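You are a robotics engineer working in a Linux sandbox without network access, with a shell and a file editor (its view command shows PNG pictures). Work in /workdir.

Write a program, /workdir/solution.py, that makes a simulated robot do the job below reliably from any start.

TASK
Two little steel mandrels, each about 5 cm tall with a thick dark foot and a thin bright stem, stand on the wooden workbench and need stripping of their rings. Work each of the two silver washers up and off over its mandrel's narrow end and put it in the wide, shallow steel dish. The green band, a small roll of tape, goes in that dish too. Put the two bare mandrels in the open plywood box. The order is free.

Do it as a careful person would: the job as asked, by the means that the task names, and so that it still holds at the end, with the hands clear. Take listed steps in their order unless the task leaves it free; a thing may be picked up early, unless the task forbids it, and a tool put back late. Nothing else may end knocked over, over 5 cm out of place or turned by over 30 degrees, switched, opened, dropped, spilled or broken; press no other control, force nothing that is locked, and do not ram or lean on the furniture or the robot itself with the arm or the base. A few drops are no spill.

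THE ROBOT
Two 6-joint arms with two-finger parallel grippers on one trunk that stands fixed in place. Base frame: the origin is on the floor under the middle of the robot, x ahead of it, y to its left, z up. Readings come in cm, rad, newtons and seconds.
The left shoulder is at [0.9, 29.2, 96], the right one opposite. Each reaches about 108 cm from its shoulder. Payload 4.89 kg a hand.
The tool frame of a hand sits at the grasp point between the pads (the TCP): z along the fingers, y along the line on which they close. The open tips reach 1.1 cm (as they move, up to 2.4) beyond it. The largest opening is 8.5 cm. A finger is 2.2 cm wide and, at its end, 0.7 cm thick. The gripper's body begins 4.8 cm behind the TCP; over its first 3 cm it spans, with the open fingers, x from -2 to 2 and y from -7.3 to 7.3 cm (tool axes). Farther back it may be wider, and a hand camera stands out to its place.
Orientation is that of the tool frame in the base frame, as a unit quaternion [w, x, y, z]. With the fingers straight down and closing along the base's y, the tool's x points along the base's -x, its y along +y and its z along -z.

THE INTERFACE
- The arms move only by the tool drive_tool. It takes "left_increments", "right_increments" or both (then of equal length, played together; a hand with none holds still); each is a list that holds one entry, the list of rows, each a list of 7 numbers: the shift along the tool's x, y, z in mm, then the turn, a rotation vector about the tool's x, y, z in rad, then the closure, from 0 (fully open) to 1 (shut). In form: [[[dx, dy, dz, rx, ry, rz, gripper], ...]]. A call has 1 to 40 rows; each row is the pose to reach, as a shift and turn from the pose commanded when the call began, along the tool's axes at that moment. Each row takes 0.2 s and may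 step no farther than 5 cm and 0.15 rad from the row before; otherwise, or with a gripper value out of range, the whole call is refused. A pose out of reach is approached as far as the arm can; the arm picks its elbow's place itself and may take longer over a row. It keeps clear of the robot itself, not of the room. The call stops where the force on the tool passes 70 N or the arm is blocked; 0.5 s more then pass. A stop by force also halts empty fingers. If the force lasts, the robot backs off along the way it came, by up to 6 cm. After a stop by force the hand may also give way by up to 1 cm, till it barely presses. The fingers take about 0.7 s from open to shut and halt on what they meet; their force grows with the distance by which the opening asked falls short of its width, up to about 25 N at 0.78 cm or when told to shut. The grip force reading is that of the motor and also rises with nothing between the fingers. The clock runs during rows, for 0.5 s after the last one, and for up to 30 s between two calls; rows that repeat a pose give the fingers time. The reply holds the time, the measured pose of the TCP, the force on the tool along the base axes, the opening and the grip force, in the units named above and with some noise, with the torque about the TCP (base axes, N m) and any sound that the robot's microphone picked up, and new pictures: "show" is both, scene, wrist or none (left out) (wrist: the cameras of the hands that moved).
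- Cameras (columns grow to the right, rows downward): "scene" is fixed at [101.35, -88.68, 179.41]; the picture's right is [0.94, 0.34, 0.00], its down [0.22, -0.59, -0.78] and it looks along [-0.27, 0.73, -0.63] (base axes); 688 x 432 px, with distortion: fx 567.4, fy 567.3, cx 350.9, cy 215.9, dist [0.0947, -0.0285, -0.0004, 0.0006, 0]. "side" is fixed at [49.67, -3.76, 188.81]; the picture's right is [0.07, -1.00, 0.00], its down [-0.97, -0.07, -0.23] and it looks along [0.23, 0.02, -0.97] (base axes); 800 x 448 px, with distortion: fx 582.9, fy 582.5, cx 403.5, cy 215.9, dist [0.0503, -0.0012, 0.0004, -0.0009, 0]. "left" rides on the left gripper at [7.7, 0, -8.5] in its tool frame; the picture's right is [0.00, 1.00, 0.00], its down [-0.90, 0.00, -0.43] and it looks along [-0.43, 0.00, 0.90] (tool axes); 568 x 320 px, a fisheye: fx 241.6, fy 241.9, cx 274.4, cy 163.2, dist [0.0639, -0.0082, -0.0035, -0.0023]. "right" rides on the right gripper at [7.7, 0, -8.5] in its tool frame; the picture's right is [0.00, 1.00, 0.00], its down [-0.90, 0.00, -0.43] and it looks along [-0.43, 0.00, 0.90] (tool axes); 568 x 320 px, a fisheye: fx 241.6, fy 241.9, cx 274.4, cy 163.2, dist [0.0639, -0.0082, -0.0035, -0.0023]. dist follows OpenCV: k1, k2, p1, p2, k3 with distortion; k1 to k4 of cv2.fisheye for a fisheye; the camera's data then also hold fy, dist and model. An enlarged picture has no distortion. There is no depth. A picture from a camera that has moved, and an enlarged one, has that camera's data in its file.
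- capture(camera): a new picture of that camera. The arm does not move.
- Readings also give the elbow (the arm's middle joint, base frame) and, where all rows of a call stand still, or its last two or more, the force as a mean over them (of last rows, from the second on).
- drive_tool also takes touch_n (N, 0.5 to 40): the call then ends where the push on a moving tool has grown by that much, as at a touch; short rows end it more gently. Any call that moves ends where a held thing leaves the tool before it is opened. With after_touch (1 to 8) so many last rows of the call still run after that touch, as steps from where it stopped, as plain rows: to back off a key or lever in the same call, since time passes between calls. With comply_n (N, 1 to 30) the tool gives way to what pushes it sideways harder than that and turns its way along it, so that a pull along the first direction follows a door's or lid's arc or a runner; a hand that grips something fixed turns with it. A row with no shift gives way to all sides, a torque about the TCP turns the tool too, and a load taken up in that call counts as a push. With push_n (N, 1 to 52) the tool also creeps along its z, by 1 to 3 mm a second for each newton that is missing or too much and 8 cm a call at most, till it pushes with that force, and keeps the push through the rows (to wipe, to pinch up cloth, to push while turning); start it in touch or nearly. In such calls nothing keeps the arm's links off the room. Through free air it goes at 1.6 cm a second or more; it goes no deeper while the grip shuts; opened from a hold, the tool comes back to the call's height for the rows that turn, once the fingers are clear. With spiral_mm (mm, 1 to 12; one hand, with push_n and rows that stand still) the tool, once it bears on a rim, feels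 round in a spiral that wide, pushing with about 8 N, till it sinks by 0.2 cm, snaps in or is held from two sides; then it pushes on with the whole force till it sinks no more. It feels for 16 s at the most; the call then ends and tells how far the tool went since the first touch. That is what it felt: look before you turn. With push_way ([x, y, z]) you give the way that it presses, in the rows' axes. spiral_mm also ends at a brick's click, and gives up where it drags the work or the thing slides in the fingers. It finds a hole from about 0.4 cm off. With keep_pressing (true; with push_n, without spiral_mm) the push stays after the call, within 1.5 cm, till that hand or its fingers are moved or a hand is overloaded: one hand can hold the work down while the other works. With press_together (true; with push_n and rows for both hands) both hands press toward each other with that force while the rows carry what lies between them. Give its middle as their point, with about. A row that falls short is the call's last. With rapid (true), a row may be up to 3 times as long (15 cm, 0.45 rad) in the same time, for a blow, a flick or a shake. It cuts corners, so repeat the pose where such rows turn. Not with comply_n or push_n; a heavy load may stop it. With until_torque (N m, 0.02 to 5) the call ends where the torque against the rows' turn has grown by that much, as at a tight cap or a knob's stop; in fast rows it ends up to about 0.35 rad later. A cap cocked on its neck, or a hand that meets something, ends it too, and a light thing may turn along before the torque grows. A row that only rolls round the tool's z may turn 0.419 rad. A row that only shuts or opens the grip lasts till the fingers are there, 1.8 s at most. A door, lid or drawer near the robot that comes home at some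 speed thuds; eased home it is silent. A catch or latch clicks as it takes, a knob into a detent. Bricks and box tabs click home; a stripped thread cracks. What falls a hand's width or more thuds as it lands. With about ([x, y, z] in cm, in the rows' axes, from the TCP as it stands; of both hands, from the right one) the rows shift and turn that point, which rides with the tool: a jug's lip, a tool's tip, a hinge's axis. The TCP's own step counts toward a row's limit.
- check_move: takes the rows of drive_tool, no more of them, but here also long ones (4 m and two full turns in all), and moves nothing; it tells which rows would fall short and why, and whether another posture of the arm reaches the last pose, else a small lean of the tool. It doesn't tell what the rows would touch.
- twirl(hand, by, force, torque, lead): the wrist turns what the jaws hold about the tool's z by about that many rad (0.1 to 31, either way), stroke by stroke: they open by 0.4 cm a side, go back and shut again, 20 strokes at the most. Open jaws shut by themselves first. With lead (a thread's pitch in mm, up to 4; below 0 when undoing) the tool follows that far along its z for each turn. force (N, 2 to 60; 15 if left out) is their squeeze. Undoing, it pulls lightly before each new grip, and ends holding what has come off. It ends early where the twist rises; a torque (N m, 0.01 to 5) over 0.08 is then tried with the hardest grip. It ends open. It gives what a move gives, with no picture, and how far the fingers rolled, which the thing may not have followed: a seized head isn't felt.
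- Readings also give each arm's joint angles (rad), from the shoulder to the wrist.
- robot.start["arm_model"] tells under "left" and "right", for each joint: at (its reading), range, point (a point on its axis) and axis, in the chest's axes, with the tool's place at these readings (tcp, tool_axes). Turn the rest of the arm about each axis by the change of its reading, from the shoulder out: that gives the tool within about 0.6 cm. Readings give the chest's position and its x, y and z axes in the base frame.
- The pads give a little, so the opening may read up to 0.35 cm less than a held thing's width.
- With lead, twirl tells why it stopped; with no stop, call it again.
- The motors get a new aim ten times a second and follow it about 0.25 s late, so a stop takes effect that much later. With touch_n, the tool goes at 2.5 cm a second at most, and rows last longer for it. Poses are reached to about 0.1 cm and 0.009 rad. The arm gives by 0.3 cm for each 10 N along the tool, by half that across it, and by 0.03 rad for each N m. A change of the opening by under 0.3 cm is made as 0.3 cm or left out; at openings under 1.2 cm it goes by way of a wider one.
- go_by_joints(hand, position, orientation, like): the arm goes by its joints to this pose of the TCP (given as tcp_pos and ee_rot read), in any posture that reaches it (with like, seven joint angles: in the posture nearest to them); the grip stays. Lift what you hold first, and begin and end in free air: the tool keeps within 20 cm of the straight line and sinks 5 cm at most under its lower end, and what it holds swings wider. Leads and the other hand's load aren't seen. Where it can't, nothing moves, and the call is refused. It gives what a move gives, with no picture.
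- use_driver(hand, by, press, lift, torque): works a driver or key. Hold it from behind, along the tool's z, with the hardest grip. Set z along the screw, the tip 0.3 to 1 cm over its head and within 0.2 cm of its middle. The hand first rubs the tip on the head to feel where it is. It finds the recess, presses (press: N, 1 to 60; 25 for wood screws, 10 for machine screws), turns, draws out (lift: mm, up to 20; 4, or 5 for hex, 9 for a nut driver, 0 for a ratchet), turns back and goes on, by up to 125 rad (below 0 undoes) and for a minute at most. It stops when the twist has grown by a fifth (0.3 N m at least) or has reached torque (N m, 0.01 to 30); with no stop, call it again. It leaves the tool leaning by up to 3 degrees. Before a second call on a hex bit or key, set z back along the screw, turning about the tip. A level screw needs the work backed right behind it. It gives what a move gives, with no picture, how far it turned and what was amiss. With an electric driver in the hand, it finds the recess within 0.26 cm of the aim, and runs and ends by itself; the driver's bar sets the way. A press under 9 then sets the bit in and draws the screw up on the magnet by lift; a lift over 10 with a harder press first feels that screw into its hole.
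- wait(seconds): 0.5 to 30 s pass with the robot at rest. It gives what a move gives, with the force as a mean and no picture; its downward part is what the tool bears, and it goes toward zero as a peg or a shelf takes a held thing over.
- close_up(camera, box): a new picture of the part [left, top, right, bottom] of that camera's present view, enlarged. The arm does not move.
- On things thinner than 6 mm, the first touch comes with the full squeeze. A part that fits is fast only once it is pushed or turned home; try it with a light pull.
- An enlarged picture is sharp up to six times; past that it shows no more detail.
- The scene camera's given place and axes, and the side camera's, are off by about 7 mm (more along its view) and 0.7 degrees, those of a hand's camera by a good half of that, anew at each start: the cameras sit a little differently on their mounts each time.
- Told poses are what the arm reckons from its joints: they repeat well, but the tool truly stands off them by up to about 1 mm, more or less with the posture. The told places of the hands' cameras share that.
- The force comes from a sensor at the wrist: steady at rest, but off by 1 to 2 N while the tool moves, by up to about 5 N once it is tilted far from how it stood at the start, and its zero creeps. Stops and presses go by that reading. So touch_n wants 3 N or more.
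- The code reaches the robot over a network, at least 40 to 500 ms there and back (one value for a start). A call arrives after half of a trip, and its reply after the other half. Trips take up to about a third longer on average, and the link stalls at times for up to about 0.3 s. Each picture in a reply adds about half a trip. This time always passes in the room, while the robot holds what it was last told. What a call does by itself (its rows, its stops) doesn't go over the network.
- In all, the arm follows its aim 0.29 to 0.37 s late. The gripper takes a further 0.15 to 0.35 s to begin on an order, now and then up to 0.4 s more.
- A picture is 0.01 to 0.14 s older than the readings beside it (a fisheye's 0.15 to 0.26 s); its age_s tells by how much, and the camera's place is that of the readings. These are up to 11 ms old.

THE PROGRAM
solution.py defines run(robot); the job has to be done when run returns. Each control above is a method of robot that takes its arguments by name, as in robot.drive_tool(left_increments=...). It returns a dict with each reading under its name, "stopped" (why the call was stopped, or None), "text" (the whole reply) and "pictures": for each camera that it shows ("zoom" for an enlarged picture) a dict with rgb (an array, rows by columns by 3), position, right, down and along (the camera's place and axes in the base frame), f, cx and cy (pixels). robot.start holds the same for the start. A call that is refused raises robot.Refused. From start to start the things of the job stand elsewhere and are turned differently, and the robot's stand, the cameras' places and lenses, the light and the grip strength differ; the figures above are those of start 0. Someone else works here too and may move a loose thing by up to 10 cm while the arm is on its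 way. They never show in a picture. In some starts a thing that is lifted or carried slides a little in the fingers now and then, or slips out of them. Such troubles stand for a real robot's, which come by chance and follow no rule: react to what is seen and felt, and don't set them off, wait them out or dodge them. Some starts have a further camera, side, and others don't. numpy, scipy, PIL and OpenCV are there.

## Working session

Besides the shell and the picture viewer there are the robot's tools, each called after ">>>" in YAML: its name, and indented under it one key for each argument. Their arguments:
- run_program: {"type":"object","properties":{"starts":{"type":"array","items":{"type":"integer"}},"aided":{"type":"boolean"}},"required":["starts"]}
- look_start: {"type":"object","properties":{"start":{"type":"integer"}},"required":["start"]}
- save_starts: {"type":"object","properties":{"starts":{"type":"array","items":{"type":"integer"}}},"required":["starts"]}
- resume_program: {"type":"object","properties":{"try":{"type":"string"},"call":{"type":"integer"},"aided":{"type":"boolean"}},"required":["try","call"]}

Start 0 reads:
t: 0.0
left_tcp_pos: [46.01, 11.5, 118.2]
left_ee_rot: [0.0, 0.0, 1.0, 0.0]
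left_wrist_force: [0.0, 0.0, 0.0]
left_ft_torque: [0.0, 0.0, 0.0]
left_width: 8.53
left_gripper_force: 0.0
left_joint angles: [0.38, -0.012, 0.0, 1.484, 1.471, 1.571, 0.382]
left_elbow: [5.3, 41.51, 138.5]
right_tcp_pos: [49.95, -25.36, 122.37]
right_ee_rot: [-0.001, 0.0, 1.0, 0.0]
right_wrist_force: [0.0, 0.0, 0.0]
right_ft_torque: [0.0, 0.0, 0.0]
right_width: 8.53
right_gripper_force: 0.1
right_joint angles: [0.073, -0.077, 0.0, 1.436, 1.358, 1.571, 0.072]
right_elbow: [2.7, -41.51, 138.39]
chest position: [-0.0, -0.0, 95.99]
chest axes: [[1.0, -0.0004, 0.0], [0.0004, 1.0, 0.0], [0.0, 0.0, 1.0]]
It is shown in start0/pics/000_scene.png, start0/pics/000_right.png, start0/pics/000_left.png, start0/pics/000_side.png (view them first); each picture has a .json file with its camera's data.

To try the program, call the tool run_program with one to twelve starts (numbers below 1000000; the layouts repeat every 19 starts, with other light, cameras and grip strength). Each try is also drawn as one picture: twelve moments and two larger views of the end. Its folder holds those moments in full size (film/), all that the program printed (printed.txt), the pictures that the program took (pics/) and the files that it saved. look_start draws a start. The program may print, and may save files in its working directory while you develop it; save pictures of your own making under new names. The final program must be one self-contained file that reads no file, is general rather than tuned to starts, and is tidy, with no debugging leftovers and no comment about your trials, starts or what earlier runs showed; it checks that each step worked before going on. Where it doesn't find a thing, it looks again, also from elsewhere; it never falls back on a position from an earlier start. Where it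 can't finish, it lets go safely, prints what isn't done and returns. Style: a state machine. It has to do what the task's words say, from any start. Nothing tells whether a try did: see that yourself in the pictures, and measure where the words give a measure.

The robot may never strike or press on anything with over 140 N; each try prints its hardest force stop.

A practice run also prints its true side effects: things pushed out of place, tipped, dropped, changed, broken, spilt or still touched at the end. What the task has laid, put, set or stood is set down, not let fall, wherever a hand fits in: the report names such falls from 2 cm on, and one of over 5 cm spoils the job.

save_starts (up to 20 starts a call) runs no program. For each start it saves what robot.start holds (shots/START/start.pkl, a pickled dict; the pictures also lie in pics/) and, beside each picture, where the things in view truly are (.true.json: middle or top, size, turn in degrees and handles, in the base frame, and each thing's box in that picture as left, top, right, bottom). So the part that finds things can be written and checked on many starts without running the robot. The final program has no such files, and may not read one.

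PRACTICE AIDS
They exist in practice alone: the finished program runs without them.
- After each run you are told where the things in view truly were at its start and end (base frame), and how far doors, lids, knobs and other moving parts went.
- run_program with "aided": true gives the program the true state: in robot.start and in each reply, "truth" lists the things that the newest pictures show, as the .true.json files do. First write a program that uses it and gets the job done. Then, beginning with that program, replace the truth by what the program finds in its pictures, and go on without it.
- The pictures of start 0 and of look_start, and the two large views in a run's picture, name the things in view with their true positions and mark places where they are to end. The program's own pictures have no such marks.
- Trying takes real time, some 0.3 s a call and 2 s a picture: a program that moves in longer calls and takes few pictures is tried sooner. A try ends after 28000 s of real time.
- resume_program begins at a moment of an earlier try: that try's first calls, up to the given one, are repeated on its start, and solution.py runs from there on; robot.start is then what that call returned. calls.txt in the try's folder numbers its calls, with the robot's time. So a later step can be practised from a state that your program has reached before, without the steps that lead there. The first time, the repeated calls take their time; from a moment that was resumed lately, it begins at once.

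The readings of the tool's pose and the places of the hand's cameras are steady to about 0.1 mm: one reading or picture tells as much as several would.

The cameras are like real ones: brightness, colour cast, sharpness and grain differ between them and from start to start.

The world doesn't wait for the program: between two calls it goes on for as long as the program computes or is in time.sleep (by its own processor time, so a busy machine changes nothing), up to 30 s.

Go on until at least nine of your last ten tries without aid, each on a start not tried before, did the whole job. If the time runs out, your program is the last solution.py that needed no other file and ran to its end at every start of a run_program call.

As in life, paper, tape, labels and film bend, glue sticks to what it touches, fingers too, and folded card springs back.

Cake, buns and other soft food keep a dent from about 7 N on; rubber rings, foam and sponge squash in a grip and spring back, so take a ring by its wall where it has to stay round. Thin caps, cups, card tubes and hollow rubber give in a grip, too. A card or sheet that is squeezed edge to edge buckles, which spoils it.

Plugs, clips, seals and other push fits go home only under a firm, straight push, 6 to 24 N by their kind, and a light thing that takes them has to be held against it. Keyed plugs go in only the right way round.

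```bash
cd /workdir; ls -laR . | head -60; for f in start0/pics/*.json; do echo $f; cat $f; echo; done; nproc; free -g; python3 -c "import cv2, scipy, numpy; print(cv2.__version__, scipy.__version__, numpy.__version__)"; pip list 2>/dev/null
```

```text
.:
total 16
drwxr-xr-x  4 agent agent 4096 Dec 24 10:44 .
drwxr-xr-x 22 root  root  4096 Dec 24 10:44 ..
drwxr-xr-x  2 agent agent 4096 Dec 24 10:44 pics
drwxr-xr-x  3 agent agent 4096 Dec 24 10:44 start0

./pics:
total 8
drwxr-xr-x 2 agent agent 4096 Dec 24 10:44 .
drwxr-xr-x 4 agent agent 4096 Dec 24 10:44 ..

./start0:
total 12
drwxr-xr-x 3 agent agent 4096 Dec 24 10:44 .
drwxr-xr-x 4 agent agent 4096 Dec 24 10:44 ..
drwxr-xr-x 2 agent agent 4096 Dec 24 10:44 pics

./start0/pics:
total 1380
drwxr-xr-x 2 agent agent   4096 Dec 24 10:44 .
drwxr-xr-x 3 agent agent   4096 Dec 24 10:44 ..
-rw-r--r-- 1 agent agent    266 Jan  1  1970 000_left.json
-rw-r--r-- 1 agent agent 216233 Jan  1  1970 000_left.png
-rw-r--r-- 1 agent agent    269 Jan  1  1970 000_right.json
-rw-r--r-- 1 agent agent 257454 Jan  1  1970 000_right.png
-rw-r--r-- 1 agent agent    276 Jan  1  1970 000_scene.json
-rw-r--r-- 1 agent agent 412546 Jan  1  1970 000_scene.png
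-rw-r--r-- 1 agent agent    274 Jan  1  1970 000_side.json
-rw-r--r-- 1 agent agent 497634 Jan  1  1970 000_side.png
start0/pics/000_left.json
{"position": [38.21, 11.59, 126.7], "right": [0.0003, 1.0, 0.0009], "down": [0.9028, -0.0007, 0.43], "along": [0.43, 0.0007, -0.9028], "f": 241.6, "cx": 274.4, "cy": 163.2, "fy": 241.9, "dist": [0.0639, -0.0082, -0.0035, -0.0023], "model": "fisheye", "age_s": 0.171}
start0/pics/000_right.json
{"position": [42.38, -25.44, 130.9], "right": [-0.0, 1.0, 0.0013], "down": [0.9036, -0.0006, 0.4284], "along": [0.4284, 0.0011, -0.9036], "f": 241.6, "cx": 274.4, "cy": 163.2, "fy": 241.9, "dist": [0.0639, -0.0082, -0.0035, -0.0023], "model": "fisheye", "age_s": 0.228}
start0/pics/000_scene.json
{"position": [101.35, -88.68, 179.41], "right": [0.9393, 0.3431, 0.0], "down": [0.2166, -0.5931, -0.7754], "along": [-0.2661, 0.7284, -0.6314], "f": 567.4, "cx": 350.9, "cy": 215.9, "fy": 567.3, "dist": [0.0947, -0.0285, -0.0004, 0.0006, 0], "model": "radial", "age_s": 0.051}
start0/pics/000_side.json
{"position": [49.67, -3.76, 188.81], "right": [0.0744, -0.9972, 0.0], "down": [-0.9708, -0.0724, -0.2287], "along": [0.2281, 0.017, -0.9735], "f": 582.9, "cx": 403.5, "cy": 215.9, "fy": 582.5, "dist": [0.0503, -0.0012, 0.0004, -0.0009, 0], "model": "radial", "age_s": 0.054}
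2
               total        used        free      shared  buff/cache   available
Mem:               3           0           3           0           0           3
Swap:              0           0           0
4.12.0 1.16.1 2.3.5
```

View /workdir/start0/pics/000_scene.png

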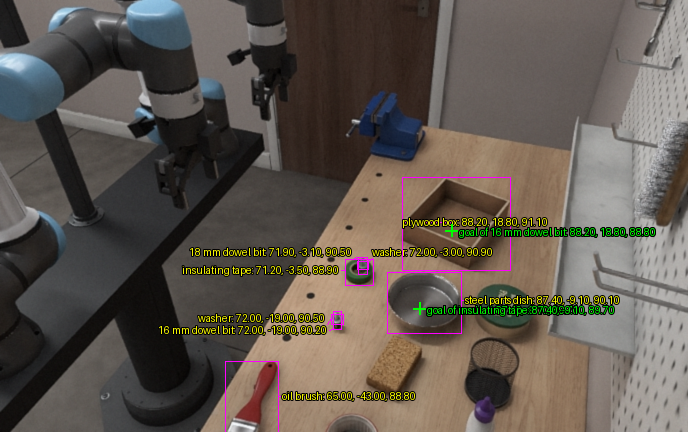

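View /workdir/start0/pics/000_right.png

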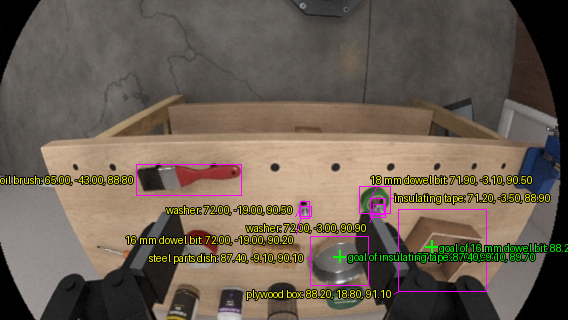

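View /workdir/start0/pics/000_left.png

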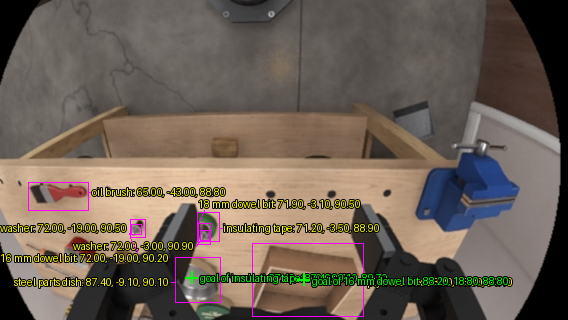

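View /workdir/start0/pics/000_side.png

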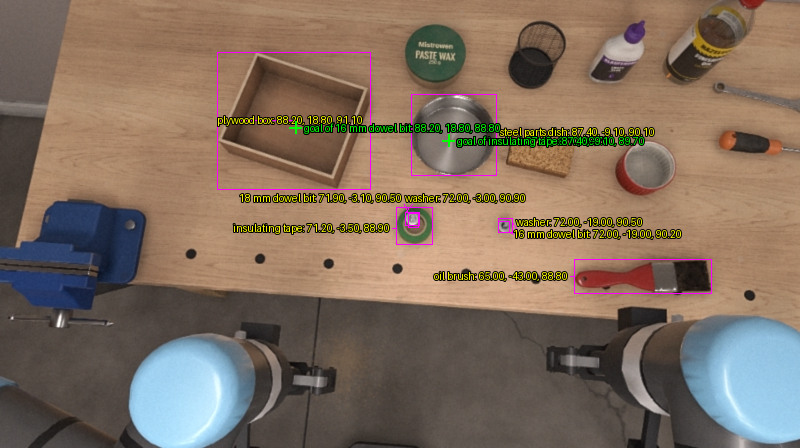

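>>> save_starts:
  starts: [0,1,2,3,4,5,6,7,8,9,10,11,12,13,14,15,16,17,18]

```text
shots/0: start.pkl, pics/000_scene.true.json, pics/000_right.true.json, pics/000_left.true.json, pics/000_side.true.json
shots/1: start.pkl, pics/000_scene.true.json, pics/000_right.true.json, pics/000_left.true.json, pics/000_side.true.json
shots/2: start.pkl, pics/000_scene.true.json, pics/000_right.true.json, pics/000_left.true.json, pics/000_side.true.json
shots/3: start.pkl, pics/000_scene.true.json, pics/000_right.true.json, pics/000_left.true.json, pics/000_side.true.json
shots/4: start.pkl, pics/000_scene.true.json, pics/000_right.true.json, pics/000_left.true.json, pics/000_side.true.json
shots/5: start.pkl, pics/000_scene.true.json, pics/000_right.true.json, pics/000_left.true.json, pics/000_side.true.json
shots/6: start.pkl, pics/000_scene.true.json, pics/000_right.true.json, pics/000_left.true.json, pics/000_side.true.json
shots/7: start.pkl, pics/000_scene.true.json, pics/000_right.true.json, pics/000_left.true.json, pics/000_side.true.json
shots/8: start.pkl, pics/000_scene.true.json, pics/000_right.true.json, pics/000_left.true.json, pics/000_side.true.json
shots/9: start.pkl, pics/000_scene.true.json, pics/000_right.true.json, pics/000_left.true.json, pics/000_side.true.json
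shots/10: start.pkl, pics/000_scene.true.json, pics/000_right.true.json, pics/000_left.true.json, pics/000_side.true.json
shots/11: start.pkl, pics/000_scene.true.json, pics/000_right.true.json, pics/000_left.true.json, pics/000_side.true.json
shots/12: start.pkl, pics/000_scene.true.json, pics/000_right.true.json, pics/000_left.true.json, pics/000_side.true.json
shots/13: start.pkl, pics/000_scene.true.json, pics/000_right.true.json, pics/000_left.true.json, pics/000_side.true.json
shots/14: start.pkl, pics/000_scene.true.json, pics/000_right.true.json, pics/000_left.true.json, pics/000_side.true.json
shots/15: start.pkl, pics/000_scene.true.json, pics/000_right.true.json, pics/000_left.true.json, pics/000_side.true.json
shots/16: start.pkl, pics/000_scene.true.json, pics/000_right.true.json, pics/000_left.true.json, pics/000_side.true.json
shots/17: start.pkl, pics/000_scene.true.json, pics/000_right.true.json, pics/000_left.true.json, pics/000_side.true.json
shots/18: start.pkl, pics/000_scene.true.json, pics/000_right.true.json, pics/000_left.true.json, pics/000_side.true.json
```

```bash
cd /workdir; ls -R shots/0; cat shots/0/pics/000_scene.true.json; echo; python3 -c "
import pickle
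d=pickle.load(open('shots/0/start.pkl','rb'))
for k,v in d.items():
    if k=='pictures':
        for c,p in v.items():
            print(c,{kk:(vv.shape if kk=='rgb' else vv) for kk,vv in p.items()})
    else: print(k,':',v)
"
```

```text
shots/0:
pics
start.pkl

shots/0/pics:
000_left.json
000_left.png
000_left.true.json
000_right.json
000_right.png
000_right.true.json
000_scene.json
000_scene.png
000_scene.true.json
000_side.json
000_side.png
000_side.true.json
{"time_s": 0.0, "things": [{"name": "washer", "centre": [72.0, -3.0, 90.9], "size": [2.4, 2.4, 0.3], "yaw": 180.0, "tilt": 0, "foot_top_z": [90.7, 91.0], "box": [357, 261, 368, 269]}, {"name": "steel parts dish", "centre": [87.4, -9.1, 90.1], "size": [15.0, 14.6, 4.2], "yaw": 87.0, "tilt": 0, "foot_top_z": [88.0, 92.2], "box": [387, 272, 461, 333]}, {"name": "washer", "centre": [72.0, -19.0, 90.5], "size": [2.4, 2.4, 0.3], "yaw": 180.0, "tilt": 0, "foot_top_z": [90.4, 90.7], "box": [331, 314, 343, 324]}, {"name": "insulating tape", "centre": [71.2, -3.5, 88.9], "size": [6.2, 6.2, 1.9], "yaw": 180.0, "tilt": 0, "foot_top_z": [88.0, 89.9], "box": [345, 259, 373, 285]}, {"name": "18 mm dowel bit", "centre": [71.9, -3.1, 90.5], "size": [1.8, 1.8, 5.0], "yaw": 180.0, "tilt": 0, "foot_top_z": [88.0, 93.0], "box": [358, 257, 367, 274]}, {"name": "plywood box", "centre": [88.2, 18.8, 91.1], "size": [21.0, 17.5, 6.3], "yaw": -105.0, "tilt": 0, "foot_top_z": [88.0, 94.3], "box": [402, 177, 510, 270]}, {"name": "16 mm dowel bit", "centre": [72.0, -19.0, 90.2], "size": [1.6, 1.6, 4.4], "yaw": 180.0, "tilt": 0, "foot_top_z": [88.0, 92.4], "box": [333, 311, 341, 329]}, {"name": "oil brush", "centre": [65.0, -43.0, 88.8], "size": [22.0, 5.1, 1.7], "yaw": -84.0, "tilt": 0, "foot_top_z": [88.0, 89.7], "handles": [[64.3, -36.6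, 88.8]], "box": [225, 361, 278, 434]}]}
stopped : None
text : t: 0.0
left_tcp_pos: [46.01, 11.5, 118.2]
left_ee_rot: [0.0, 0.0, 1.0, 0.0]
left_wrist_force: [0.0, 0.0, 0.0]
left_ft_torque: [0.0, 0.0, 0.0]
left_width: 8.53
left_gripper_force: 0.0
left_joint angles: [0.38, -0.012, 0.0, 1.484, 1.471, 1.571, 0.382]
left_elbow: [5.3, 41.51, 138.5]
right_tcp_pos: [49.95, -25.36, 122.37]
right_ee_rot: [-0.001, 0.0, 1.0, 0.0]
right_wrist_force: [0.0, 0.0, 0.0]
right_ft_torque: [0.0, 0.0, 0.0]
right_width: 8.53
right_gripper_force: 0.1
right_joint angles: [0.073, -0.077, 0.0, 1.436, 1.358, 1.571, 0.072]
right_elbow: [2.7, -41.51, 138.39]
chest position: [-0.0, -0.0, 95.99]
chest axes: [[1.0, -0.0004, 0.0], [0.0004, 1.0, 0.0], [0.0, 0.0, 1.0]]
t : 0.0
left_tcp_pos : [46.01, 11.5, 118.2]
left_ee_rot : [0.0, 0.0, 1.0, 0.0]
left_wrist_force : [0.0, 0.0, 0.0]
left_ft_torque : [0.0, 0.0, 0.0]
left_width : 8.53
left_gripper_force : 0.0
left_joint angles : [0.38, -0.012, 0.0, 1.484, 1.471, 1.571, 0.382]
left_elbow : [5.3, 41.51, 138.5]
right_tcp_pos : [49.95, -25.36, 122.37]
right_ee_rot : [-0.001, 0.0, 1.0, 0.0]
right_wrist_force : [0.0, 0.0, 0.0]
right_ft_torque : [0.0, 0.0, 0.0]
right_width : 8.53
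right_gripper_force : 0.1
right_joint angles : [0.073, -0.077, 0.0, 1.436, 1.358, 1.571, 0.072]
right_elbow : [2.7, -41.51, 138.39]
chest position : [-0.0, -0.0, 95.99]
chest axes : [[1.0, -0.0004, 0.0], [0.0004, 1.0, 0.0], [0.0, 0.0, 1.0]]
scene {'position': array([101.35, -88.68, 179.41]), 'right': array([0.9393, 0.3431, 0.    ]), 'down': array([ 0.2166, -0.5931, -0.7754]), 'along': array([-0.2661,  0.7284, -0.6314]), 'f': 567.4, 'cx': 350.9, 'cy': 215.9, 'fy': 567.3, 'dist': array([ 0.0947, -0.0285, -0.0004,  0.0006,  0.    ]), 'model': 'radial', 'age_s': 0.051, 'rgb': (432, 688, 3)}
right {'position': array([ 42.38, -25.44, 130.9 ]), 'right': array([-0.    ,  1.    ,  0.0013]), 'down': array([ 9.036e-01, -6.000e-04,  4.284e-01]), 'along': array([ 0.4284,  0.0011, -0.9036]), 'f': 241.6, 'cx': 274.4, 'cy': 163.2, 'fy': 241.9, 'dist': array([ 0.0639, -0.0082, -0.0035, -0.0023]), 'model': 'fisheye', 'age_s': 0.228, 'rgb': (320, 568, 3)}
left {'position': array([ 38.21,  11.59, 126.7 ]), 'right': array([3.e-04, 1.e+00, 9.e-04]), 'down': array([ 9.028e-01, -7.000e-04,  4.300e-01]), 'along': array([ 4.300e-01,  7.000e-04, -9.028e-01]), 'f': 241.6, 'cx': 274.4, 'cy': 163.2, 'fy': 241.9, 'dist': array([ 0.0639, -0.0082, -0.0035, -0.0023]), 'model': 'fisheye', 'age_s': 0.171, 'rgb': (320, 568, 3)}
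side {'position': array([ 49.67,  -3.76, 188.81]), 'right': array([ 0.0744, -0.9972,  0.    ]), 'down': array([-0.9708, -0.0724, -0.2287]), 'along': array([ 0.2281,  0.017 , -0.9735]), 'f': 582.9, 'cx': 403.5, 'cy': 215.9, 'fy': 582.5, 'dist': array([ 0.0503, -0.0012,  0.0004, -0.0009,  0.    ]), 'model': 'radial', 'age_s': 0.054, 'rgb': (448, 800, 3)}
arm_model : {'left': {'at': [0.38135, -0.01274, 0.0, 1.48388, 1.47131, 1.5708, 0.38153], 'range': [[-2.96706, 2.96706], [-1.65806, 1.95477], [0.0, 0.0], [0.03491, 2.86234], [-1.15192, 4.76475], [-2.96706, 2.96706], [-3.05433, 3.05433]], 'point': [[6.0, 42.0, 0.0], [0.86, 29.19, 0.0], [0.86, 29.19, 0.0], [5.24, 41.55, 42.5], [41.44, 27.03, 46.39], [36.72, 15.25, 46.39], [46.0, 11.53, 36.39]], 'axis': [[0.0, 0.0, -1.0], [0.3722, 0.9282, 0.0], [0.0, 0.0, 0.0], [0.3722, 0.9282, 0.0], [-0.3722, -0.9282, 0.0], [0.9282, -0.3722, 0.0001], [-0.0001, 0.0, 1.0]], 'slides': [False, False, False, False, False, False, False], 'tcp': [46.0, 11.53, 22.19], 'tool_axes': [[-1.0, -0.0002, -0.0001], [-0.0002, 1.0, 0.0], [0.0001, 0.0, -1.0]]}, 'right': {'at': [0.07278, -0.0761, 0.0, 1.43571, 1.35804, 1.57045, 0.07226], 'range': [[-2.96706, 2.96706], [-1.65806, 1.95477], [0.0, 0.0], [0.03491, 2.86234], [-1.15192, 4.76475], [-2.96706, 2.96706], [-3.05433, 3.05433]], 'point': [[6.0, -42.0, 0.0], [5.0, -28.24, 0.0], [5.0, -28.24, 0.0], [2.73, -41.54, 42.38], [40.96, -38.75, 50.59], [40.04, -26.09, 50.59], [49.99, -25.36, 40.58]], 'axis': [[0.0, 0.0, 1.0], [-0.0726, 0.9974, 0.0], [0.0, 0.0, 0.0], [-0.0726, 0.9974, 0.0], [0.0726, -0.9974, 0.0], [-0.9974, -0.0726, 0.0017], [-0.0017, 0.0002, -1.0]], 'slides': [False, False, False, False, False, False, False], 'tcp': [49.97, -25.36, 26.37], 'tool_axes': [[-1.0, -0.0004, 0.0017], [-0.0004, 1.0, 0.0002],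 [-0.0017, 0.0002, -1.0]]}}
```

```bash
cd /workdir; python3 -c "
import json,pickle,glob
for s in range(19):
    d=pickle.load(open(f'shots/{s}/start.pkl','rb'))
    print('---',s, d['left_tcp_pos'],d['right_tcp_pos'],d['chest position'], d['chest axes'][0], list(k for k in d if isinstance(d[k],dict) and 'rgb' in d[k]), d['scene']['position'], d['side']['position'] if 'side' in d else None)
    T={}
    for f in glob.glob(f'shots/{s}/pics/*.true.json'):
        for t in json.load(open(f))['things']:
            T[(t['name'],tuple(t['centre']))]=t
    for k in sorted(T):
        t=T[k]; print('   ',t['name'],t['centre'],t['size'],t['yaw'],t['tilt'],t['foot_top_z'])
"
```

```text
Traceback (most recent call last):
  File "<string>", line 5, in <module>
    print('---',s, d['left_tcp_pos'],d['right_tcp_pos'],d['chest position'], d['chest axes'][0], list(k for k in d if isinstance(d[k],dict) and 'rgb' in d[k]), d['scene']['position'], d['side']['position'] if 'side' in d else None)
                                                                                                                                                                ~^^^^^^^^^
KeyError: 'scene'
```

```bash
cd /workdir; python3 -c "
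import json,pickle,glob
for s in range(19):
    d=pickle.load(open(f'shots/{s}/start.pkl','rb'))
    P=d['pictures']
    print('---',s, d['left_tcp_pos'],d['right_tcp_pos'],d['chest position'], d['chest axes'][0], list(P), P['scene']['position'], P['side']['position'] if 'side' in P else None)
    T={}
    for f in glob.glob(f'shots/{s}/pics/*.true.json'):
        for t in json.load(open(f))['things']:
            T[(t['name'],tuple(t['centre']))]=t
    for k in sorted(T):
        t=T[k]; print('   ',t['name'],t['centre'],t['size'],t['yaw'],t['tilt'],t['foot_top_z'])
"
```

```text
--- 0 [46.01, 11.5, 118.2] [49.95, -25.36, 122.37] [-0.0, -0.0, 95.99] [1.0, -0.0004, 0.0] ['scene', 'right', 'left', 'side'] [101.35 -88.68 179.41] [ 49.67  -3.76 188.81]
    16 mm dowel bit [72.0, -19.0, 90.2] [1.6, 1.6, 4.4] 180.0 0 [88.0, 92.4]
    18 mm dowel bit [71.9, -3.1, 90.5] [1.8, 1.8, 5.0] 180.0 0 [88.0, 93.0]
    insulating tape [71.2, -3.5, 88.9] [6.2, 6.2, 1.9] 180.0 0 [88.0, 89.9]
    oil brush [65.0, -43.0, 88.8] [22.0, 5.1, 1.7] -84.0 0 [88.0, 89.7]
    plywood box [88.2, 18.8, 91.1] [21.0, 17.5, 6.3] -105.0 0 [88.0, 94.3]
    steel parts dish [87.4, -9.1, 90.1] [15.0, 14.6, 4.2] 87.0 0 [88.0, 92.2]
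    washer [72.0, -19.0, 90.5] [2.4, 2.4, 0.3] 180.0 0 [90.4, 90.7]
    washer [72.0, -3.0, 90.9] [2.4, 2.4, 0.3] 180.0 0 [90.7, 91.0]
--- 1 [52.53, 19.64, 118.37] [45.6, -32.56, 125.97] [0.01, -0.02, 95.99] [1.0, 0.0, 0.0] ['scene', 'right', 'left', 'side'] [ 94.05 -61.26 168.2 ] [ 69.24 -12.21 194.23]
    16 mm dowel bit [72.0, -24.0, 90.2] [1.6, 1.6, 4.4] -180.0 0 [88.0, 92.4]
    18 mm dowel bit [71.9, -8.0, 90.5] [1.8, 1.8, 5.0] 180.0 0 [88.0, 93.0]
    insulating tape [71.2, -8.5, 88.9] [6.2, 6.2, 1.9] 180.0 0 [88.0, 89.9]
    oil brush [65.0, -48.0, 88.8] [22.0, 5.1, 1.7] -84.0 0 [88.0, 89.7]
    plywood box [83.8, 15.4, 91.1] [21.0, 17.5, 6.3] -165.0 0 [88.0, 94.3]
    steel parts dish [87.0, -13.0, 90.1] [15.0, 14.6, 4.2] 180.0 0 [88.0, 92.2]Traceback (most recent call last):
  File "<string>", line 12, in <module>
    t=T[k]; print('   ',t['name'],t['centre'],t['size'],t['yaw'],t['tilt'],t['foot_top_z'])
                                              ~^^^^^^^^
KeyError: 'size'
```

```bash
cd /workdir; python3 -c "
import json,pickle,glob
for s in range(19):
    d=pickle.load(open(f'shots/{s}/start.pkl','rb'))
    P=d['pictures']
    print('---',s, d['left_tcp_pos'],d['right_tcp_pos'],d['chest position'], d['chest axes'][0], list(P), P['scene']['position'], P['side']['position'] if 'side' in P else None)
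    T={}
    for f in glob.glob(f'shots/{s}/pics/*.true.json'):
        for t in json.load(open(f))['things']:
            T[(t['name'],tuple(t.get('centre',t.get('top',[]))))]=t
    for k in sorted(T):
        t=T[k]; print('   ',*[v for kk,v in t.items() if kk!='box']) if 'size' in t else print('   ',t)
"
```

```text
--- 0 [46.01, 11.5, 118.2] [49.95, -25.36, 122.37] [-0.0, -0.0, 95.99] [1.0, -0.0004, 0.0] ['scene', 'right', 'left', 'side'] [101.35 -88.68 179.41] [ 49.67  -3.76 188.81]
    16 mm dowel bit [72.0, -19.0, 90.2] [1.6, 1.6, 4.4] 180.0 0 [88.0, 92.4]
    18 mm dowel bit [71.9, -3.1, 90.5] [1.8, 1.8, 5.0] 180.0 0 [88.0, 93.0]
    insulating tape [71.2, -3.5, 88.9] [6.2, 6.2, 1.9] 180.0 0 [88.0, 89.9]
    oil brush [65.0, -43.0, 88.8] [22.0, 5.1, 1.7] -84.0 0 [88.0, 89.7] [[64.3, -36.6, 88.8]]
    plywood box [88.2, 18.8, 91.1] [21.0, 17.5, 6.3] -105.0 0 [88.0, 94.3]
    steel parts dish [87.4, -9.1, 90.1] [15.0, 14.6, 4.2] 87.0 0 [88.0, 92.2]
    washer [72.0, -19.0, 90.5] [2.4, 2.4, 0.3] 180.0 0 [90.4, 90.7]
    washer [72.0, -3.0, 90.9] [2.4, 2.4, 0.3] 180.0 0 [90.7, 91.0]
--- 1 [52.53, 19.64, 118.37] [45.6, -32.56, 125.97] [0.01, -0.02, 95.99] [1.0, 0.0, 0.0] ['scene', 'right', 'left', 'side'] [ 94.05 -61.26 168.2 ] [ 69.24 -12.21 194.23]
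    16 mm dowel bit [72.0, -24.0, 90.2] [1.6, 1.6, 4.4] -180.0 0 [88.0, 92.4]
    18 mm dowel bit [71.9, -8.0, 90.5] [1.8, 1.8, 5.0] 180.0 0 [88.0, 93.0]
    insulating tape [71.2, -8.5, 88.9] [6.2, 6.2, 1.9] 180.0 0 [88.0, 89.9]
    oil brush [65.0, -48.0, 88.8] [22.0, 5.1, 1.7] -84.0 0 [88.0, 89.7] [[64.3, -41.6, 88.8]]
    plywood box [83.8, 15.4, 91.1] [21.0, 17.5, 6.3] -165.0 0 [88.0, 94.3]
    steel parts dish [87.0, -13.0, 90.1] [15.0, 14.6, 4.2] 180.0 0 [88.0, 92.2]
    {'name': 'vice jaw', 'centre': [58.5, 47.0, 95.0], 'moves': 'slides', 'axis': [-1.0, 0.0, 0.0], 'now': -0.0, 'shut_open': [0.0, 8.0], 'box': [409, 111, 494, 211]}
    {'name': 'vice screw bar', 'centre': [51.0, 47.0, 92.6], 'handles': [[50.8, 47.0, 92.6]], 'moves': 'turns', 'axis': [-1.0, 0.0, 0.0], 'pivot': [52.6, 47.0, 92.6], 'now': -0.0, 'shut_open': [0.0, 200.0], 'box': [398, 91, 478, 120]}
    washer [72.0, -24.0, 90.5] [2.4, 2.4, 0.3] 180.0 0 [90.4, 90.7]
    washer [72.0, -8.0, 90.9] [2.4, 2.4, 0.3] 180.0 0 [90.7, 91.0]
--- 2 [52.69, 19.12, 118.87] [50.43, -24.48, 121.47] [-0.0, -0.0, 96.01] [1.0, -0.0004, 0.0] ['scene', 'right', 'left', 'side'] [106.9  -26.93 175.93] [ 64.47 -12.21 226.  ]
    16 mm dowel bit [72.0, -14.0, 90.2] [1.6, 1.6, 4.4] 180.0 0 [88.0, 92.4]
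    18 mm dowel bit [71.9, 1.9, 90.5] [1.8, 1.8, 5.0] 180.0 0 [88.0, 93.0]
    insulating tape [71.2, 1.5, 88.9] [6.2, 6.2, 1.9] 180.0 0 [88.0, 89.9]
    oil brush [65.0, -38.0, 88.8] [22.0, 5.1, 1.7] -84.0 0 [88.0, 89.7] [[64.3, -31.6, 88.8]]
    plywood box [76.4, 30.0, 91.1] [21.0, 17.5, 6.3] -115.0 0 [88.0, 94.3]
    steel parts dish [87.0, -3.0, 90.1] [15.0, 14.6, 4.2] 180.0 0 [88.0, 92.2]
    washer [72.0, -14.0, 90.5] [2.4, 2.4, 0.3] 180.0 0 [90.4, 90.7]
    washer [72.0, 2.0, 90.9] [2.4, 2.4, 0.3] 180.0 0 [90.7, 91.0]
--- 3 [51.66, 21.85, 116.65] [42.54, -20.96, 126.07] [-0.02, 0.0, 96.0] [1.0, -0.0004, 0.0] ['scene', 'right', 'left', 'side'] [ 68.86  71.06 177.94] [ 80.21  -5.01 198.52]
    16 mm dowel bit [77.0, -14.0, 90.2] [1.6, 1.6, 4.4] 180.0 0 [88.0, 92.4]
    18 mm dowel bit [76.9, 1.9, 90.5] [1.8, 1.8, 5.0] 180.0 0 [88.0, 93.0]
    insulating tape [76.2, 1.5, 88.9] [6.2, 6.2, 1.9] 180.0 0 [88.0, 89.9]
    plywood box [91.5, 29.5, 91.1] [21.0, 17.5, 6.3] -132.0 0 [88.0, 94.3]
    steel parts dish [89.0, -2.3, 90.1] [15.0, 14.6, 4.2] -8.0 0 [88.0, 92.2]
    {'name': 'vice jaw', 'centre': [63.5, 57.0, 95.0], 'moves': 'slides', 'axis': [-1.0, 0.0, 0.0], 'now': -0.0, 'shut_open': [0.0, 8.0], 'box': [441, 149, 514, 207]}
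    {'name': 'vice screw bar', 'centre': [56.0, 57.0, 92.6], 'handles': [[55.8, 57.0, 92.6]], 'moves': 'turns', 'axis': [-1.0, 0.0, 0.0], 'pivot': [57.6, 57.0, 92.6], 'now': -0.0, 'shut_open': [0.0, 200.0], 'box': [435, 133, 499, 156]}
    washer [77.0, -14.0, 90.5] [2.4, 2.4, 0.3] 180.0 0 [90.4, 90.7]
    washer [77.0, 2.0, 90.9] [2.4, 2.4, 0.3] 180.0 0 [90.7, 91.0]
--- 4 [42.79, 20.48, 125.54] [42.39, -21.09, 125.3] [-0.0, -0.0, 96.01] [1.0, -0.0004, 0.0] ['scene', 'right', 'left', 'side'] [ 59.99  76.07 182.19] [102.65  -9.76 202.71]
    16 mm dowel bit [77.0, -14.0, 90.2] [1.6, 1.6, 4.4] 180.0 0 [88.0, 92.4]
    18 mm dowel bit [76.9, 1.9, 90.5] [1.8, 1.8, 5.0] 180.0 0 [88.0, 93.0]
    insulating tape [76.2, 1.5, 88.9] [6.2, 6.2, 1.9] 180.0 0 [88.0, 89.9]
    plywood box [109.3, 35.1, 91.1] [21.0, 17.5, 6.3] -148.0 0 [88.0, 94.3]
    steel parts dish [90.2, 2.5, 90.1] [15.0, 14.6, 4.2] 7.0 0 [88.0, 92.2]
    washer [77.0, -14.0, 90.5] [2.4, 2.4, 0.3] 180.0 0 [90.4, 90.7]
    washer [77.0, 2.0, 90.9] [2.4, 2.4, 0.3] 180.0 0 [90.7, 91.0]
--- 5 [51.23, 22.71, 121.42] [47.9, -29.05, 126.29] [-0.01, -0.01, 96.0] [1.0, -0.0004, 0.0] ['scene', 'right', 'left', 'side'] [ 42.67 -64.05 157.21] [ 76.96 -21.55 191.88]
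    16 mm dowel bit [72.0, -19.0, 90.2] [1.6, 1.6, 4.4] 180.0 0 [88.0, 92.4]
    18 mm dowel bit [71.9, -3.1, 90.5] [1.8, 1.8, 5.0] 180.0 0 [88.0, 93.0]
    insulating tape [71.2, -3.5, 88.9] [6.2, 6.2, 1.9] 180.0 0 [88.0, 89.9]
    oil brush [65.0, -43.0, 88.8] [22.0, 5.1, 1.7] -84.0 0 [88.0, 89.7] [[64.3, -36.6, 88.8]]
    plywood box [85.5, 21.8, 91.1] [21.0, 17.5, 6.3] 15.0 0 [88.0, 94.3]
    steel parts dish [84.0, -3.1, 90.1] [15.0, 14.6, 4.2] 94.0 0 [88.0, 92.2]
    {'name': 'vice jaw', 'centre': [58.5, 52.0, 95.0], 'moves': 'slides', 'axis': [-1.0, 0.0, 0.0], 'now': -0.0, 'shut_open': [0.0, 8.0], 'box': [406, 115, 486, 207]}
    {'name': 'vice screw bar', 'centre': [51.0, 52.0, 92.6], 'handles': [[50.8, 52.0, 92.6]], 'moves': 'turns', 'axis': [-1.0, 0.0, 0.0], 'pivot': [52.6, 52.0, 92.6], 'now': -0.0, 'shut_open': [0.0, 200.0], 'box': [399, 97, 472, 124]}
    washer [72.0, -19.0, 90.5] [2.4, 2.4, 0.3] 180.0 0 [90.4, 90.7]
    washer [72.0, -3.0, 90.9] [2.4, 2.4, 0.3] 180.0 0 [90.7, 91.0]
--- 6 [43.33, 19.27, 124.18] [48.22, -28.58, 116.13] [0.0, -0.01, 96.0] [1.0, 0.0, 0.0] ['scene', 'right', 'left', 'side'] [ 71.57 -67.47 155.86] [ 96.49  -2.   189.25]
    16 mm dowel bit [72.0, -19.0, 90.2] [1.6, 1.6, 4.4] -180.0 0 [88.0, 92.4]
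    18 mm dowel bit [71.9, -3.0, 90.5] [1.8, 1.8, 5.0] 180.0 0 [88.0, 93.0]
    insulating tape [71.2, -3.5, 88.9] [6.2, 6.2, 1.9] 180.0 0 [88.0, 89.9]
    oil brush [65.0, -43.0, 88.8] [22.0, 5.1, 1.7] -84.0 0 [88.0, 89.7] [[64.3, -36.6, 88.8]]
    plywood box [78.3, 25.4, 91.1] [21.0, 17.5, 6.3] -30.0 0 [88.0, 94.3]
    steel parts dish [84.2, -6.5, 90.1] [15.0, 14.6, 4.2] -175.0 0 [88.0, 92.2]
    washer [72.0, -19.0, 90.5] [2.4, 2.4, 0.3] 180.0 0 [90.4, 90.7]
    washer [72.0, -3.0, 90.9] [2.4, 2.4, 0.3] 180.0 0 [90.7, 91.0]
--- 7 [45.19, 14.48, 122.67] [44.19, -17.13, 123.9] [0.0, -0.01, 96.0] [1.0, -0.0004, 0.0] ['scene', 'right', 'left', 'side'] [ 77.5  -54.98 172.82] [ 72.28   2.47 198.47]
    16 mm dowel bit [72.0, -19.0, 90.2] [1.6, 1.6, 4.4] 180.0 0 [88.0, 92.4]
    18 mm dowel bit [71.9, -3.1, 90.5] [1.8, 1.8, 5.0] 180.0 0 [88.0, 93.0]
    insulating tape [71.2, -3.5, 88.9] [6.2, 6.2, 1.9] 180.0 0 [88.0, 89.9]
    plywood box [101.1, 25.1, 91.1] [21.0, 17.5, 6.3] -135.0 0 [88.0, 94.3]
    steel parts dish [83.7, -4.2, 90.1] [15.0, 14.6, 4.2] 2.0 0 [88.0, 92.2]
    washer [72.0, -19.0, 90.5] [2.4, 2.4, 0.3] 180.0 0 [90.4, 90.7]
    washer [72.0, -3.0, 90.9] [2.4, 2.4, 0.3] 180.0 0 [90.7, 91.0]
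--- 8 [37.84, 8.64, 123.01] [42.51, -21.07, 124.02] [0.0, -0.01, 95.98] [1.0, -0.0004, 0.0] ['scene', 'right', 'left', 'side'] [ 99.58 -58.61 173.6 ] [ 52.94  -5.15 196.91]
    16 mm dowel bit [72.0, -24.0, 90.2] [1.6, 1.6, 4.4] 180.0 0 [88.0, 92.4]
    18 mm dowel bit [71.9, -8.1, 90.5] [1.8, 1.8, 5.0] 180.0 0 [88.0, 93.0]
    insulating tape [71.2, -8.5, 88.9] [6.2, 6.2, 1.9] 180.0 0 [88.0, 89.9]
    plywood box [101.8, 16.1, 91.1] [21.0, 17.5, 6.3] 120.0 0 [88.0, 94.3]
    steel parts dish [87.6, -11.5, 90.1] [15.0, 14.6, 4.2] -175.0 0 [88.0, 92.2]
    washer [72.0, -24.0, 90.5] [2.4, 2.4, 0.3] 180.0 0 [90.4, 90.7]
    washer [72.0, -8.0, 90.9] [2.4, 2.4, 0.3] 180.0 0 [90.7, 91.0]
--- 9 [46.03, 11.36, 116.98] [52.47, -28.75, 120.7] [0.01, -0.01, 96.01] [1.0, -0.0004, 0.0] ['scene', 'right', 'left', 'side'] [102.34 -41.91 176.95] [ 68.06  35.19 188.09]
    16 mm dowel bit [72.0, -24.0, 90.2] [1.6, 1.6, 4.4] 180.0 0 [88.0, 92.4]
    18 mm dowel bit [71.9, -8.1, 90.5] [1.8, 1.8, 5.0] 180.0 0 [88.0, 93.0]
    insulating tape [71.2, -8.5, 88.9] [6.2, 6.2, 1.9] 180.0 0 [88.0, 89.9]
    oil brush [65.0, -48.0, 88.8] [22.0, 5.1, 1.7] -84.0 0 [88.0, 89.7] [[64.3, -41.6, 88.8]]
    plywood box [87.2, 19.9, 91.1] [21.0, 17.5, 6.3] -41.0 0 [88.0, 94.3]
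    steel parts dish [87.7, -10.8, 90.1] [15.0, 14.6, 4.2] -7.0 0 [88.0, 92.2]
    {'name': 'vice jaw', 'centre': [58.5, 47.0, 95.0], 'moves': 'slides', 'axis': [-1.0, 0.0, 0.0], 'now': -0.0, 'shut_open': [0.0, 8.0], 'box': [441, 154, 513, 210]}
    {'name': 'vice screw bar', 'centre': [51.0, 47.0, 92.6], 'handles': [[50.8, 47.0, 92.6]], 'moves': 'turns', 'axis': [-1.0, 0.0, 0.0], 'pivot': [52.6, 47.0, 92.6], 'now': -0.0, 'shut_open': [0.0, 200.0], 'box': [436, 137, 499, 159]}
    washer [72.0, -24.0, 90.5] [2.4, 2.4, 0.3] 180.0 0 [90.4, 90.7]
    washer [72.0, -8.0, 90.9] [2.4, 2.4, 0.3] 180.0 0 [90.7, 91.0]
--- 10 [45.48, 13.48, 123.29] [49.91, -25.59, 119.83] [-0.02, 0.01, 96.0] [1.0, -0.0004, 0.0] ['scene', 'right', 'left', 'side'] [ 52.7   60.67 175.05] [ 75.82 -10.16 195.84]
    16 mm dowel bit [77.0, -19.0, 90.2] [1.6, 1.6, 4.4] 180.0 0 [88.0, 92.4]
    18 mm dowel bit [76.9, -3.1, 90.5] [1.8, 1.8, 5.0] 180.0 0 [88.0, 93.0]
    insulating tape [76.2, -3.5, 88.9] [6.2, 6.2, 1.9] 180.0 0 [88.0, 89.9]
    oil brush [70.0, -43.0, 88.8] [22.0, 5.1, 1.7] -84.0 0 [88.0, 89.7] [[69.3, -36.6, 88.8]]
    plywood box [95.5, 25.3, 91.1] [21.0, 17.5, 6.3] 72.0 0 [88.0, 94.3]
    steel parts dish [90.9, -7.5, 90.1] [15.0, 14.6, 4.2] -103.0 0 [88.0, 92.2]
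    washer [77.0, -19.0, 90.5] [2.4, 2.4, 0.3] 180.0 0 [90.4, 90.7]
    washer [77.0, -3.0, 90.9] [2.4, 2.4, 0.3] 180.0 0 [90.7, 91.0]
--- 11 [43.38, 19.25, 123.62] [51.84, -21.49, 117.13] [-0.01, -0.01, 96.01] [1.0, -0.0004, 0.0] ['scene', 'right', 'left', 'side'] [107.4  -41.94 166.85] [ 78.94  17.55 190.78]
    16 mm dowel bit [77.0, -19.0, 90.2] [1.6, 1.6, 4.4] 180.0 0 [88.0, 92.4]
    18 mm dowel bit [76.9, -3.1, 90.5] [1.8, 1.8, 5.0] 180.0 0 [88.0, 93.0]
    insulating tape [76.2, -3.5, 88.9] [6.2, 6.2, 1.9] 180.0 0 [88.0, 89.9]
    oil brush [70.0, -43.0, 88.8] [22.0, 5.1, 1.7] -84.0 0 [88.0, 89.7] [[69.3, -36.6, 88.8]]
    plywood box [84.4, 20.6, 91.1] [21.0, 17.5, 6.3] 34.0 0 [88.0, 94.3]
    steel parts dish [90.0, -7.1, 90.1] [15.0, 14.6, 4.2] -13.0 0 [88.0, 92.2]
    washer [77.0, -19.0, 90.5] [2.4, 2.4, 0.3] 180.0 0 [90.4, 90.7]
    washer [77.0, -3.0, 90.9] [2.4, 2.4, 0.3] 180.0 0 [90.7, 91.0]
--- 12 [43.77, 18.15, 123.4] [52.15, -20.37, 119.02] [0.01, -0.01, 95.99] [1.0, -0.0004, 0.0] ['scene', 'right', 'left', 'side'] [ 97.1  -47.27 157.14] [ 58.12  -7.83 184.3 ]
    16 mm dowel bit [72.0, -19.0, 90.2] [1.6, 1.6, 4.4] 180.0 0 [88.0, 92.4]
    18 mm dowel bit [71.9, -3.1, 90.5] [1.8, 1.8, 5.0] 180.0 0 [88.0, 93.0]
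    insulating tape [71.2, -3.5, 88.9] [6.2, 6.2, 1.9] 180.0 0 [88.0, 89.9]
    oil brush [65.0, -43.0, 88.8] [22.0, 5.1, 1.7] -84.0 0 [88.0, 89.7] [[64.3, -36.6, 88.8]]
    plywood box [67.3, 23.0, 91.1] [21.0, 17.5, 6.3] 123.0 0 [88.0, 94.3]
    steel parts dish [86.6, -5.5, 90.1] [15.0, 14.6, 4.2] -7.0 0 [88.0, 92.2]
    washer [72.0, -19.0, 90.5] [2.4, 2.4, 0.3] 180.0 0 [90.4, 90.7]
    washer [72.0, -3.0, 90.9] [2.4, 2.4, 0.3] 180.0 0 [90.7, 91.0]
--- 13 [45.43, 13.52, 120.16] [49.92, -25.48, 116.67] [0.0, -0.01, 96.0] [1.0, -0.0004, 0.0] ['scene', 'right', 'left', 'side'] [ 92.51 -63.48 146.15] [ 56.35  16.95 185.72]
    16 mm dowel bit [72.0, -19.0, 90.2] [1.6, 1.6, 4.4] 180.0 0 [88.0, 92.4]
    18 mm dowel bit [71.9, -3.1, 90.5] [1.8, 1.8, 5.0] 180.0 0 [88.0, 93.0]
    insulating tape [71.2, -3.5, 88.9] [6.2, 6.2, 1.9] 180.0 0 [88.0, 89.9]
    oil brush [65.0, -43.0, 88.8] [22.0, 5.1, 1.7] -84.0 0 [88.0, 89.7] [[64.3, -36.6, 88.8]]
    plywood box [75.2, 23.5, 91.1] [21.0, 17.5, 6.3] -176.0 0 [88.0, 94.3]
    steel parts dish [87.0, -8.0, 90.1] [15.0, 14.6, 4.2] 180.0 0 [88.0, 92.2]
    washer [72.0, -19.0, 90.5] [2.4, 2.4, 0.3] 180.0 0 [90.4, 90.7]
    washer [72.0, -3.0, 90.9] [2.4, 2.4, 0.3] 180.0 0 [90.7, 91.0]
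--- 14 [43.1, 19.84, 123.47] [49.02, -27.29, 119.43] [-0.01, -0.01, 96.0] [1.0, -0.0004, 0.0] ['scene', 'right', 'left', 'side'] [ 64.13  70.48 173.76] [ 92.53  -6.08 196.59]
    16 mm dowel bit [72.0, -19.0, 90.2] [1.6, 1.6, 4.4] 180.0 0 [88.0, 92.4]
    18 mm dowel bit [71.9, -3.1, 90.5] [1.8, 1.8, 5.0] 180.0 0 [88.0, 93.0]
    insulating tape [71.2, -3.5, 88.9] [6.2, 6.2, 1.9] 180.0 0 [88.0, 89.9]
    oil brush [65.0, -43.0, 88.8] [22.0, 5.1, 1.7] -84.0 0 [88.0, 89.7] [[64.3, -36.6, 88.8]]
    plywood box [91.5, 28.3, 91.1] [21.0, 17.5, 6.3] -51.0 0 [88.0, 94.3]
    steel parts dish [85.4, 1.4, 90.1] [15.0, 14.6, 4.2] -22.0 0 [88.0, 92.2]
    washer [72.0, -19.0, 90.5] [2.4, 2.4, 0.3] 180.0 0 [90.4, 90.7]
    washer [72.0, -3.0, 90.9] [2.4, 2.4, 0.3] 180.0 0 [90.7, 91.0]
--- 15 [48.41, 28.35, 121.52] [52.22, -20.42, 116.91] [-0.01, -0.0, 96.01] [1.0, -0.0004, 0.0] ['scene', 'right', 'left', 'side'] [101.29 -38.61 173.51] [ 63.73  46.84 188.33]
    16 mm dowel bit [72.0, -14.0, 90.2] [1.6, 1.6, 4.4] 180.0 0 [88.0, 92.4]
    18 mm dowel bit [71.9, 1.9, 90.5] [1.8, 1.8, 5.0] 180.0 0 [88.0, 93.0]
    insulating tape [71.2, 1.5, 88.9] [6.2, 6.2, 1.9] 180.0 0 [88.0, 89.9]
    oil brush [65.0, -38.0, 88.8] [22.0, 5.1, 1.7] -84.0 0 [88.0, 89.7] [[64.3, -31.6, 88.8]]
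    plywood box [88.4, 36.3, 91.1] [21.0, 17.5, 6.3] 176.0 0 [88.0, 94.3]
    sanding block [86.0, -20.0, 89.5] [11.0, 6.2, 3.0] -100.0 0 [88.0, 91.0]
    steel parts dish [85.3, 5.0, 90.1] [15.0, 14.6, 4.2] 166.0 0 [88.0, 92.2]
    {'name': 'vice jaw', 'centre': [58.5, 57.0, 95.0], 'moves': 'slides', 'axis': [-1.0, 0.0, 0.0], 'now': -0.0, 'shut_open': [0.0, 8.0], 'box': [407, 133, 482, 186]}
    {'name': 'vice screw bar', 'centre': [51.0, 57.0, 92.6], 'handles': [[50.8, 57.0, 92.6]], 'moves': 'turns', 'axis': [-1.0, 0.0, 0.0], 'pivot': [52.6, 57.0, 92.6], 'now': -0.0, 'shut_open': [0.0, 200.0], 'box': [395, 115, 468, 140]}
    washer [72.0, -14.0, 90.5] [2.4, 2.4, 0.3] 180.0 0 [90.4, 90.7]
    washer [72.0, 2.0, 90.9] [2.4, 2.4, 0.3] 180.0 0 [90.7, 91.0]
--- 16 [46.21, 10.82, 121.75] [43.49, -18.99, 122.65] [-0.0, 0.02, 96.0] [1.0, 0.0, 0.0] ['scene', 'right', 'left', 'side'] [ 84.39 -47.01 169.42] [ 72.71  25.3  182.97]
    16 mm dowel bit [72.0, -19.0, 90.2] [1.6, 1.6, 4.4] -180.0 0 [88.0, 92.4]
    18 mm dowel bit [71.9, -3.0, 90.5] [1.8, 1.8, 5.0] 180.0 0 [88.0, 93.0]
    insulating tape [71.2, -3.5, 88.9] [6.2, 6.2, 1.9] 180.0 0 [88.0, 89.9]
    plywood box [74.8, 11.7, 91.1] [21.0, 17.5, 6.3] -5.0 0 [88.0, 94.3]
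    steel parts dish [87.0, -8.0, 90.1] [15.0, 14.6, 4.2] 180.0 0 [88.0, 92.2]
    washer [72.0, -19.0, 90.5] [2.4, 2.4, 0.3] 180.0 0 [90.4, 90.7]
    washer [72.0, -3.0, 90.9] [2.4, 2.4, 0.3] 180.0 0 [90.7, 91.0]
--- 17 [52.59, 19.46, 117.29] [48.8, -27.61, 119.79] [0.0, 0.01, 96.0] [1.0, -0.0004, 0.0] ['scene', 'right', 'left', 'side'] [ 96.41 -57.23 169.48] [ 42.31  -6.71 188.08]
    16 mm dowel bit [72.0, -19.0, 90.2] [1.6, 1.6, 4.4] 180.0 0 [88.0, 92.4]
    18 mm dowel bit [71.9, -3.1, 90.5] [1.8, 1.8, 5.0] 180.0 0 [88.0, 93.0]
    insulating tape [71.2, -3.5, 88.9] [6.2, 6.2, 1.9] 180.0 0 [88.0, 89.9]
    oil brush [65.0, -43.0, 88.8] [22.0, 5.1, 1.7] -84.0 0 [88.0, 89.7] [[64.3, -36.6, 88.8]]
    plywood box [93.5, 19.5, 91.1] [21.0, 17.5, 6.3] -160.0 0 [88.0, 94.3]
    steel parts dish [88.2, -3.9, 90.1] [15.0, 14.6, 4.2] -94.0 0 [88.0, 92.2]
    {'name': 'vice jaw', 'centre': [58.5, 52.0, 95.0], 'moves': 'slides', 'axis': [-1.0, 0.0, 0.0], 'now': -0.0, 'shut_open': [0.0, 8.0], 'box': [431, 118, 513, 215]}
    {'name': 'vice screw bar', 'centre': [51.0, 52.0, 92.6], 'handles': [[50.8, 52.0, 92.6]], 'moves': 'turns', 'axis': [-1.0, 0.0, 0.0], 'pivot': [52.6, 52.0, 92.6], 'now': -0.0, 'shut_open': [0.0, 200.0], 'box': [426, 99, 497, 127]}
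    washer [72.0, -19.0, 90.5] [2.4, 2.4, 0.3] 180.0 0 [90.4, 90.7]
    washer [72.0, -3.0, 90.9] [2.4, 2.4, 0.3] 180.0 0 [90.7, 91.0]
--- 18 [52.91, 18.42, 116.72] [47.94, -29.04, 123.35] [0.0, -0.0, 96.01] [1.0, 0.0, 0.0] ['scene', 'right', 'left', 'side'] [ 86.12 -68.71 162.18] [ 72.38   9.14 196.31]
    16 mm dowel bit [72.0, -19.0, 90.2] [1.6, 1.6, 4.4] -180.0 0 [88.0, 92.4]
    18 mm dowel bit [71.9, -3.0, 90.5] [1.8, 1.8, 5.0] 180.0 0 [88.0, 93.0]
    insulating tape [71.2, -3.5, 88.9] [6.2, 6.2, 1.9] 180.0 0 [88.0, 89.9]
    oil brush [65.0, -43.0, 88.8] [22.0, 5.1, 1.7] -84.0 0 [88.0, 89.7] [[64.3, -36.6, 88.8]]
    plywood box [96.9, 22.0, 91.1] [21.0, 17.5, 6.3] -173.0 0 [88.0, 94.3]
    steel parts dish [87.0, -8.0, 90.1] [15.0, 14.6, 4.2] 180.0 0 [88.0, 92.2]
    {'name': 'vice jaw', 'centre': [58.5, 52.0, 95.0], 'moves': 'slides', 'axis': [-1.0, 0.0, 0.0], 'now': -0.0, 'shut_open': [0.0, 8.0], 'box': [442, 117, 524, 215]}
    {'name': 'vice screw bar', 'centre': [51.0, 52.0, 92.6], 'handles': [[50.8, 52.0, 92.6]], 'moves': 'turns', 'axis': [-1.0, 0.0, 0.0], 'pivot': [52.6, 52.0, 92.6], 'now': -0.0, 'shut_open': [0.0, 200.0], 'box': [439, 97, 508, 127]}
    washer [72.0, -19.0, 90.5] [2.4, 2.4, 0.3] 180.0 0 [90.4, 90.7]
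    washer [72.0, -3.0, 90.9] [2.4, 2.4, 0.3] 180.0 0 [90.7, 91.0]
```

```bash
cd /workdir; mkdir -p view; python3 -c "
import pickle,cv2,numpy as np
for cam in ['scene','side','right','left']:
    ims=[]
    for s in range(19):
        d=pickle.load(open(f'shots/{s}/start.pkl','rb'))
        im=d['pictures'][cam]['rgb'][:,:,::-1].copy()
        cv2.putText(im,str(s),(5,25),0,1,(0,255,255),2)
        ims.append(im)
    ims.append(np.zeros_like(ims[0]))
    for k in range(0,20,10):
        sub=ims[k:k+10]+[np.zeros_like(ims[0])]*2
        cv2.imwrite(f'view/{cam}_{k}.png',np.vstack([np.hstack(sub[i:i+3]) for i in range(0,12,3)]))
"
```

```text
(no output)
```

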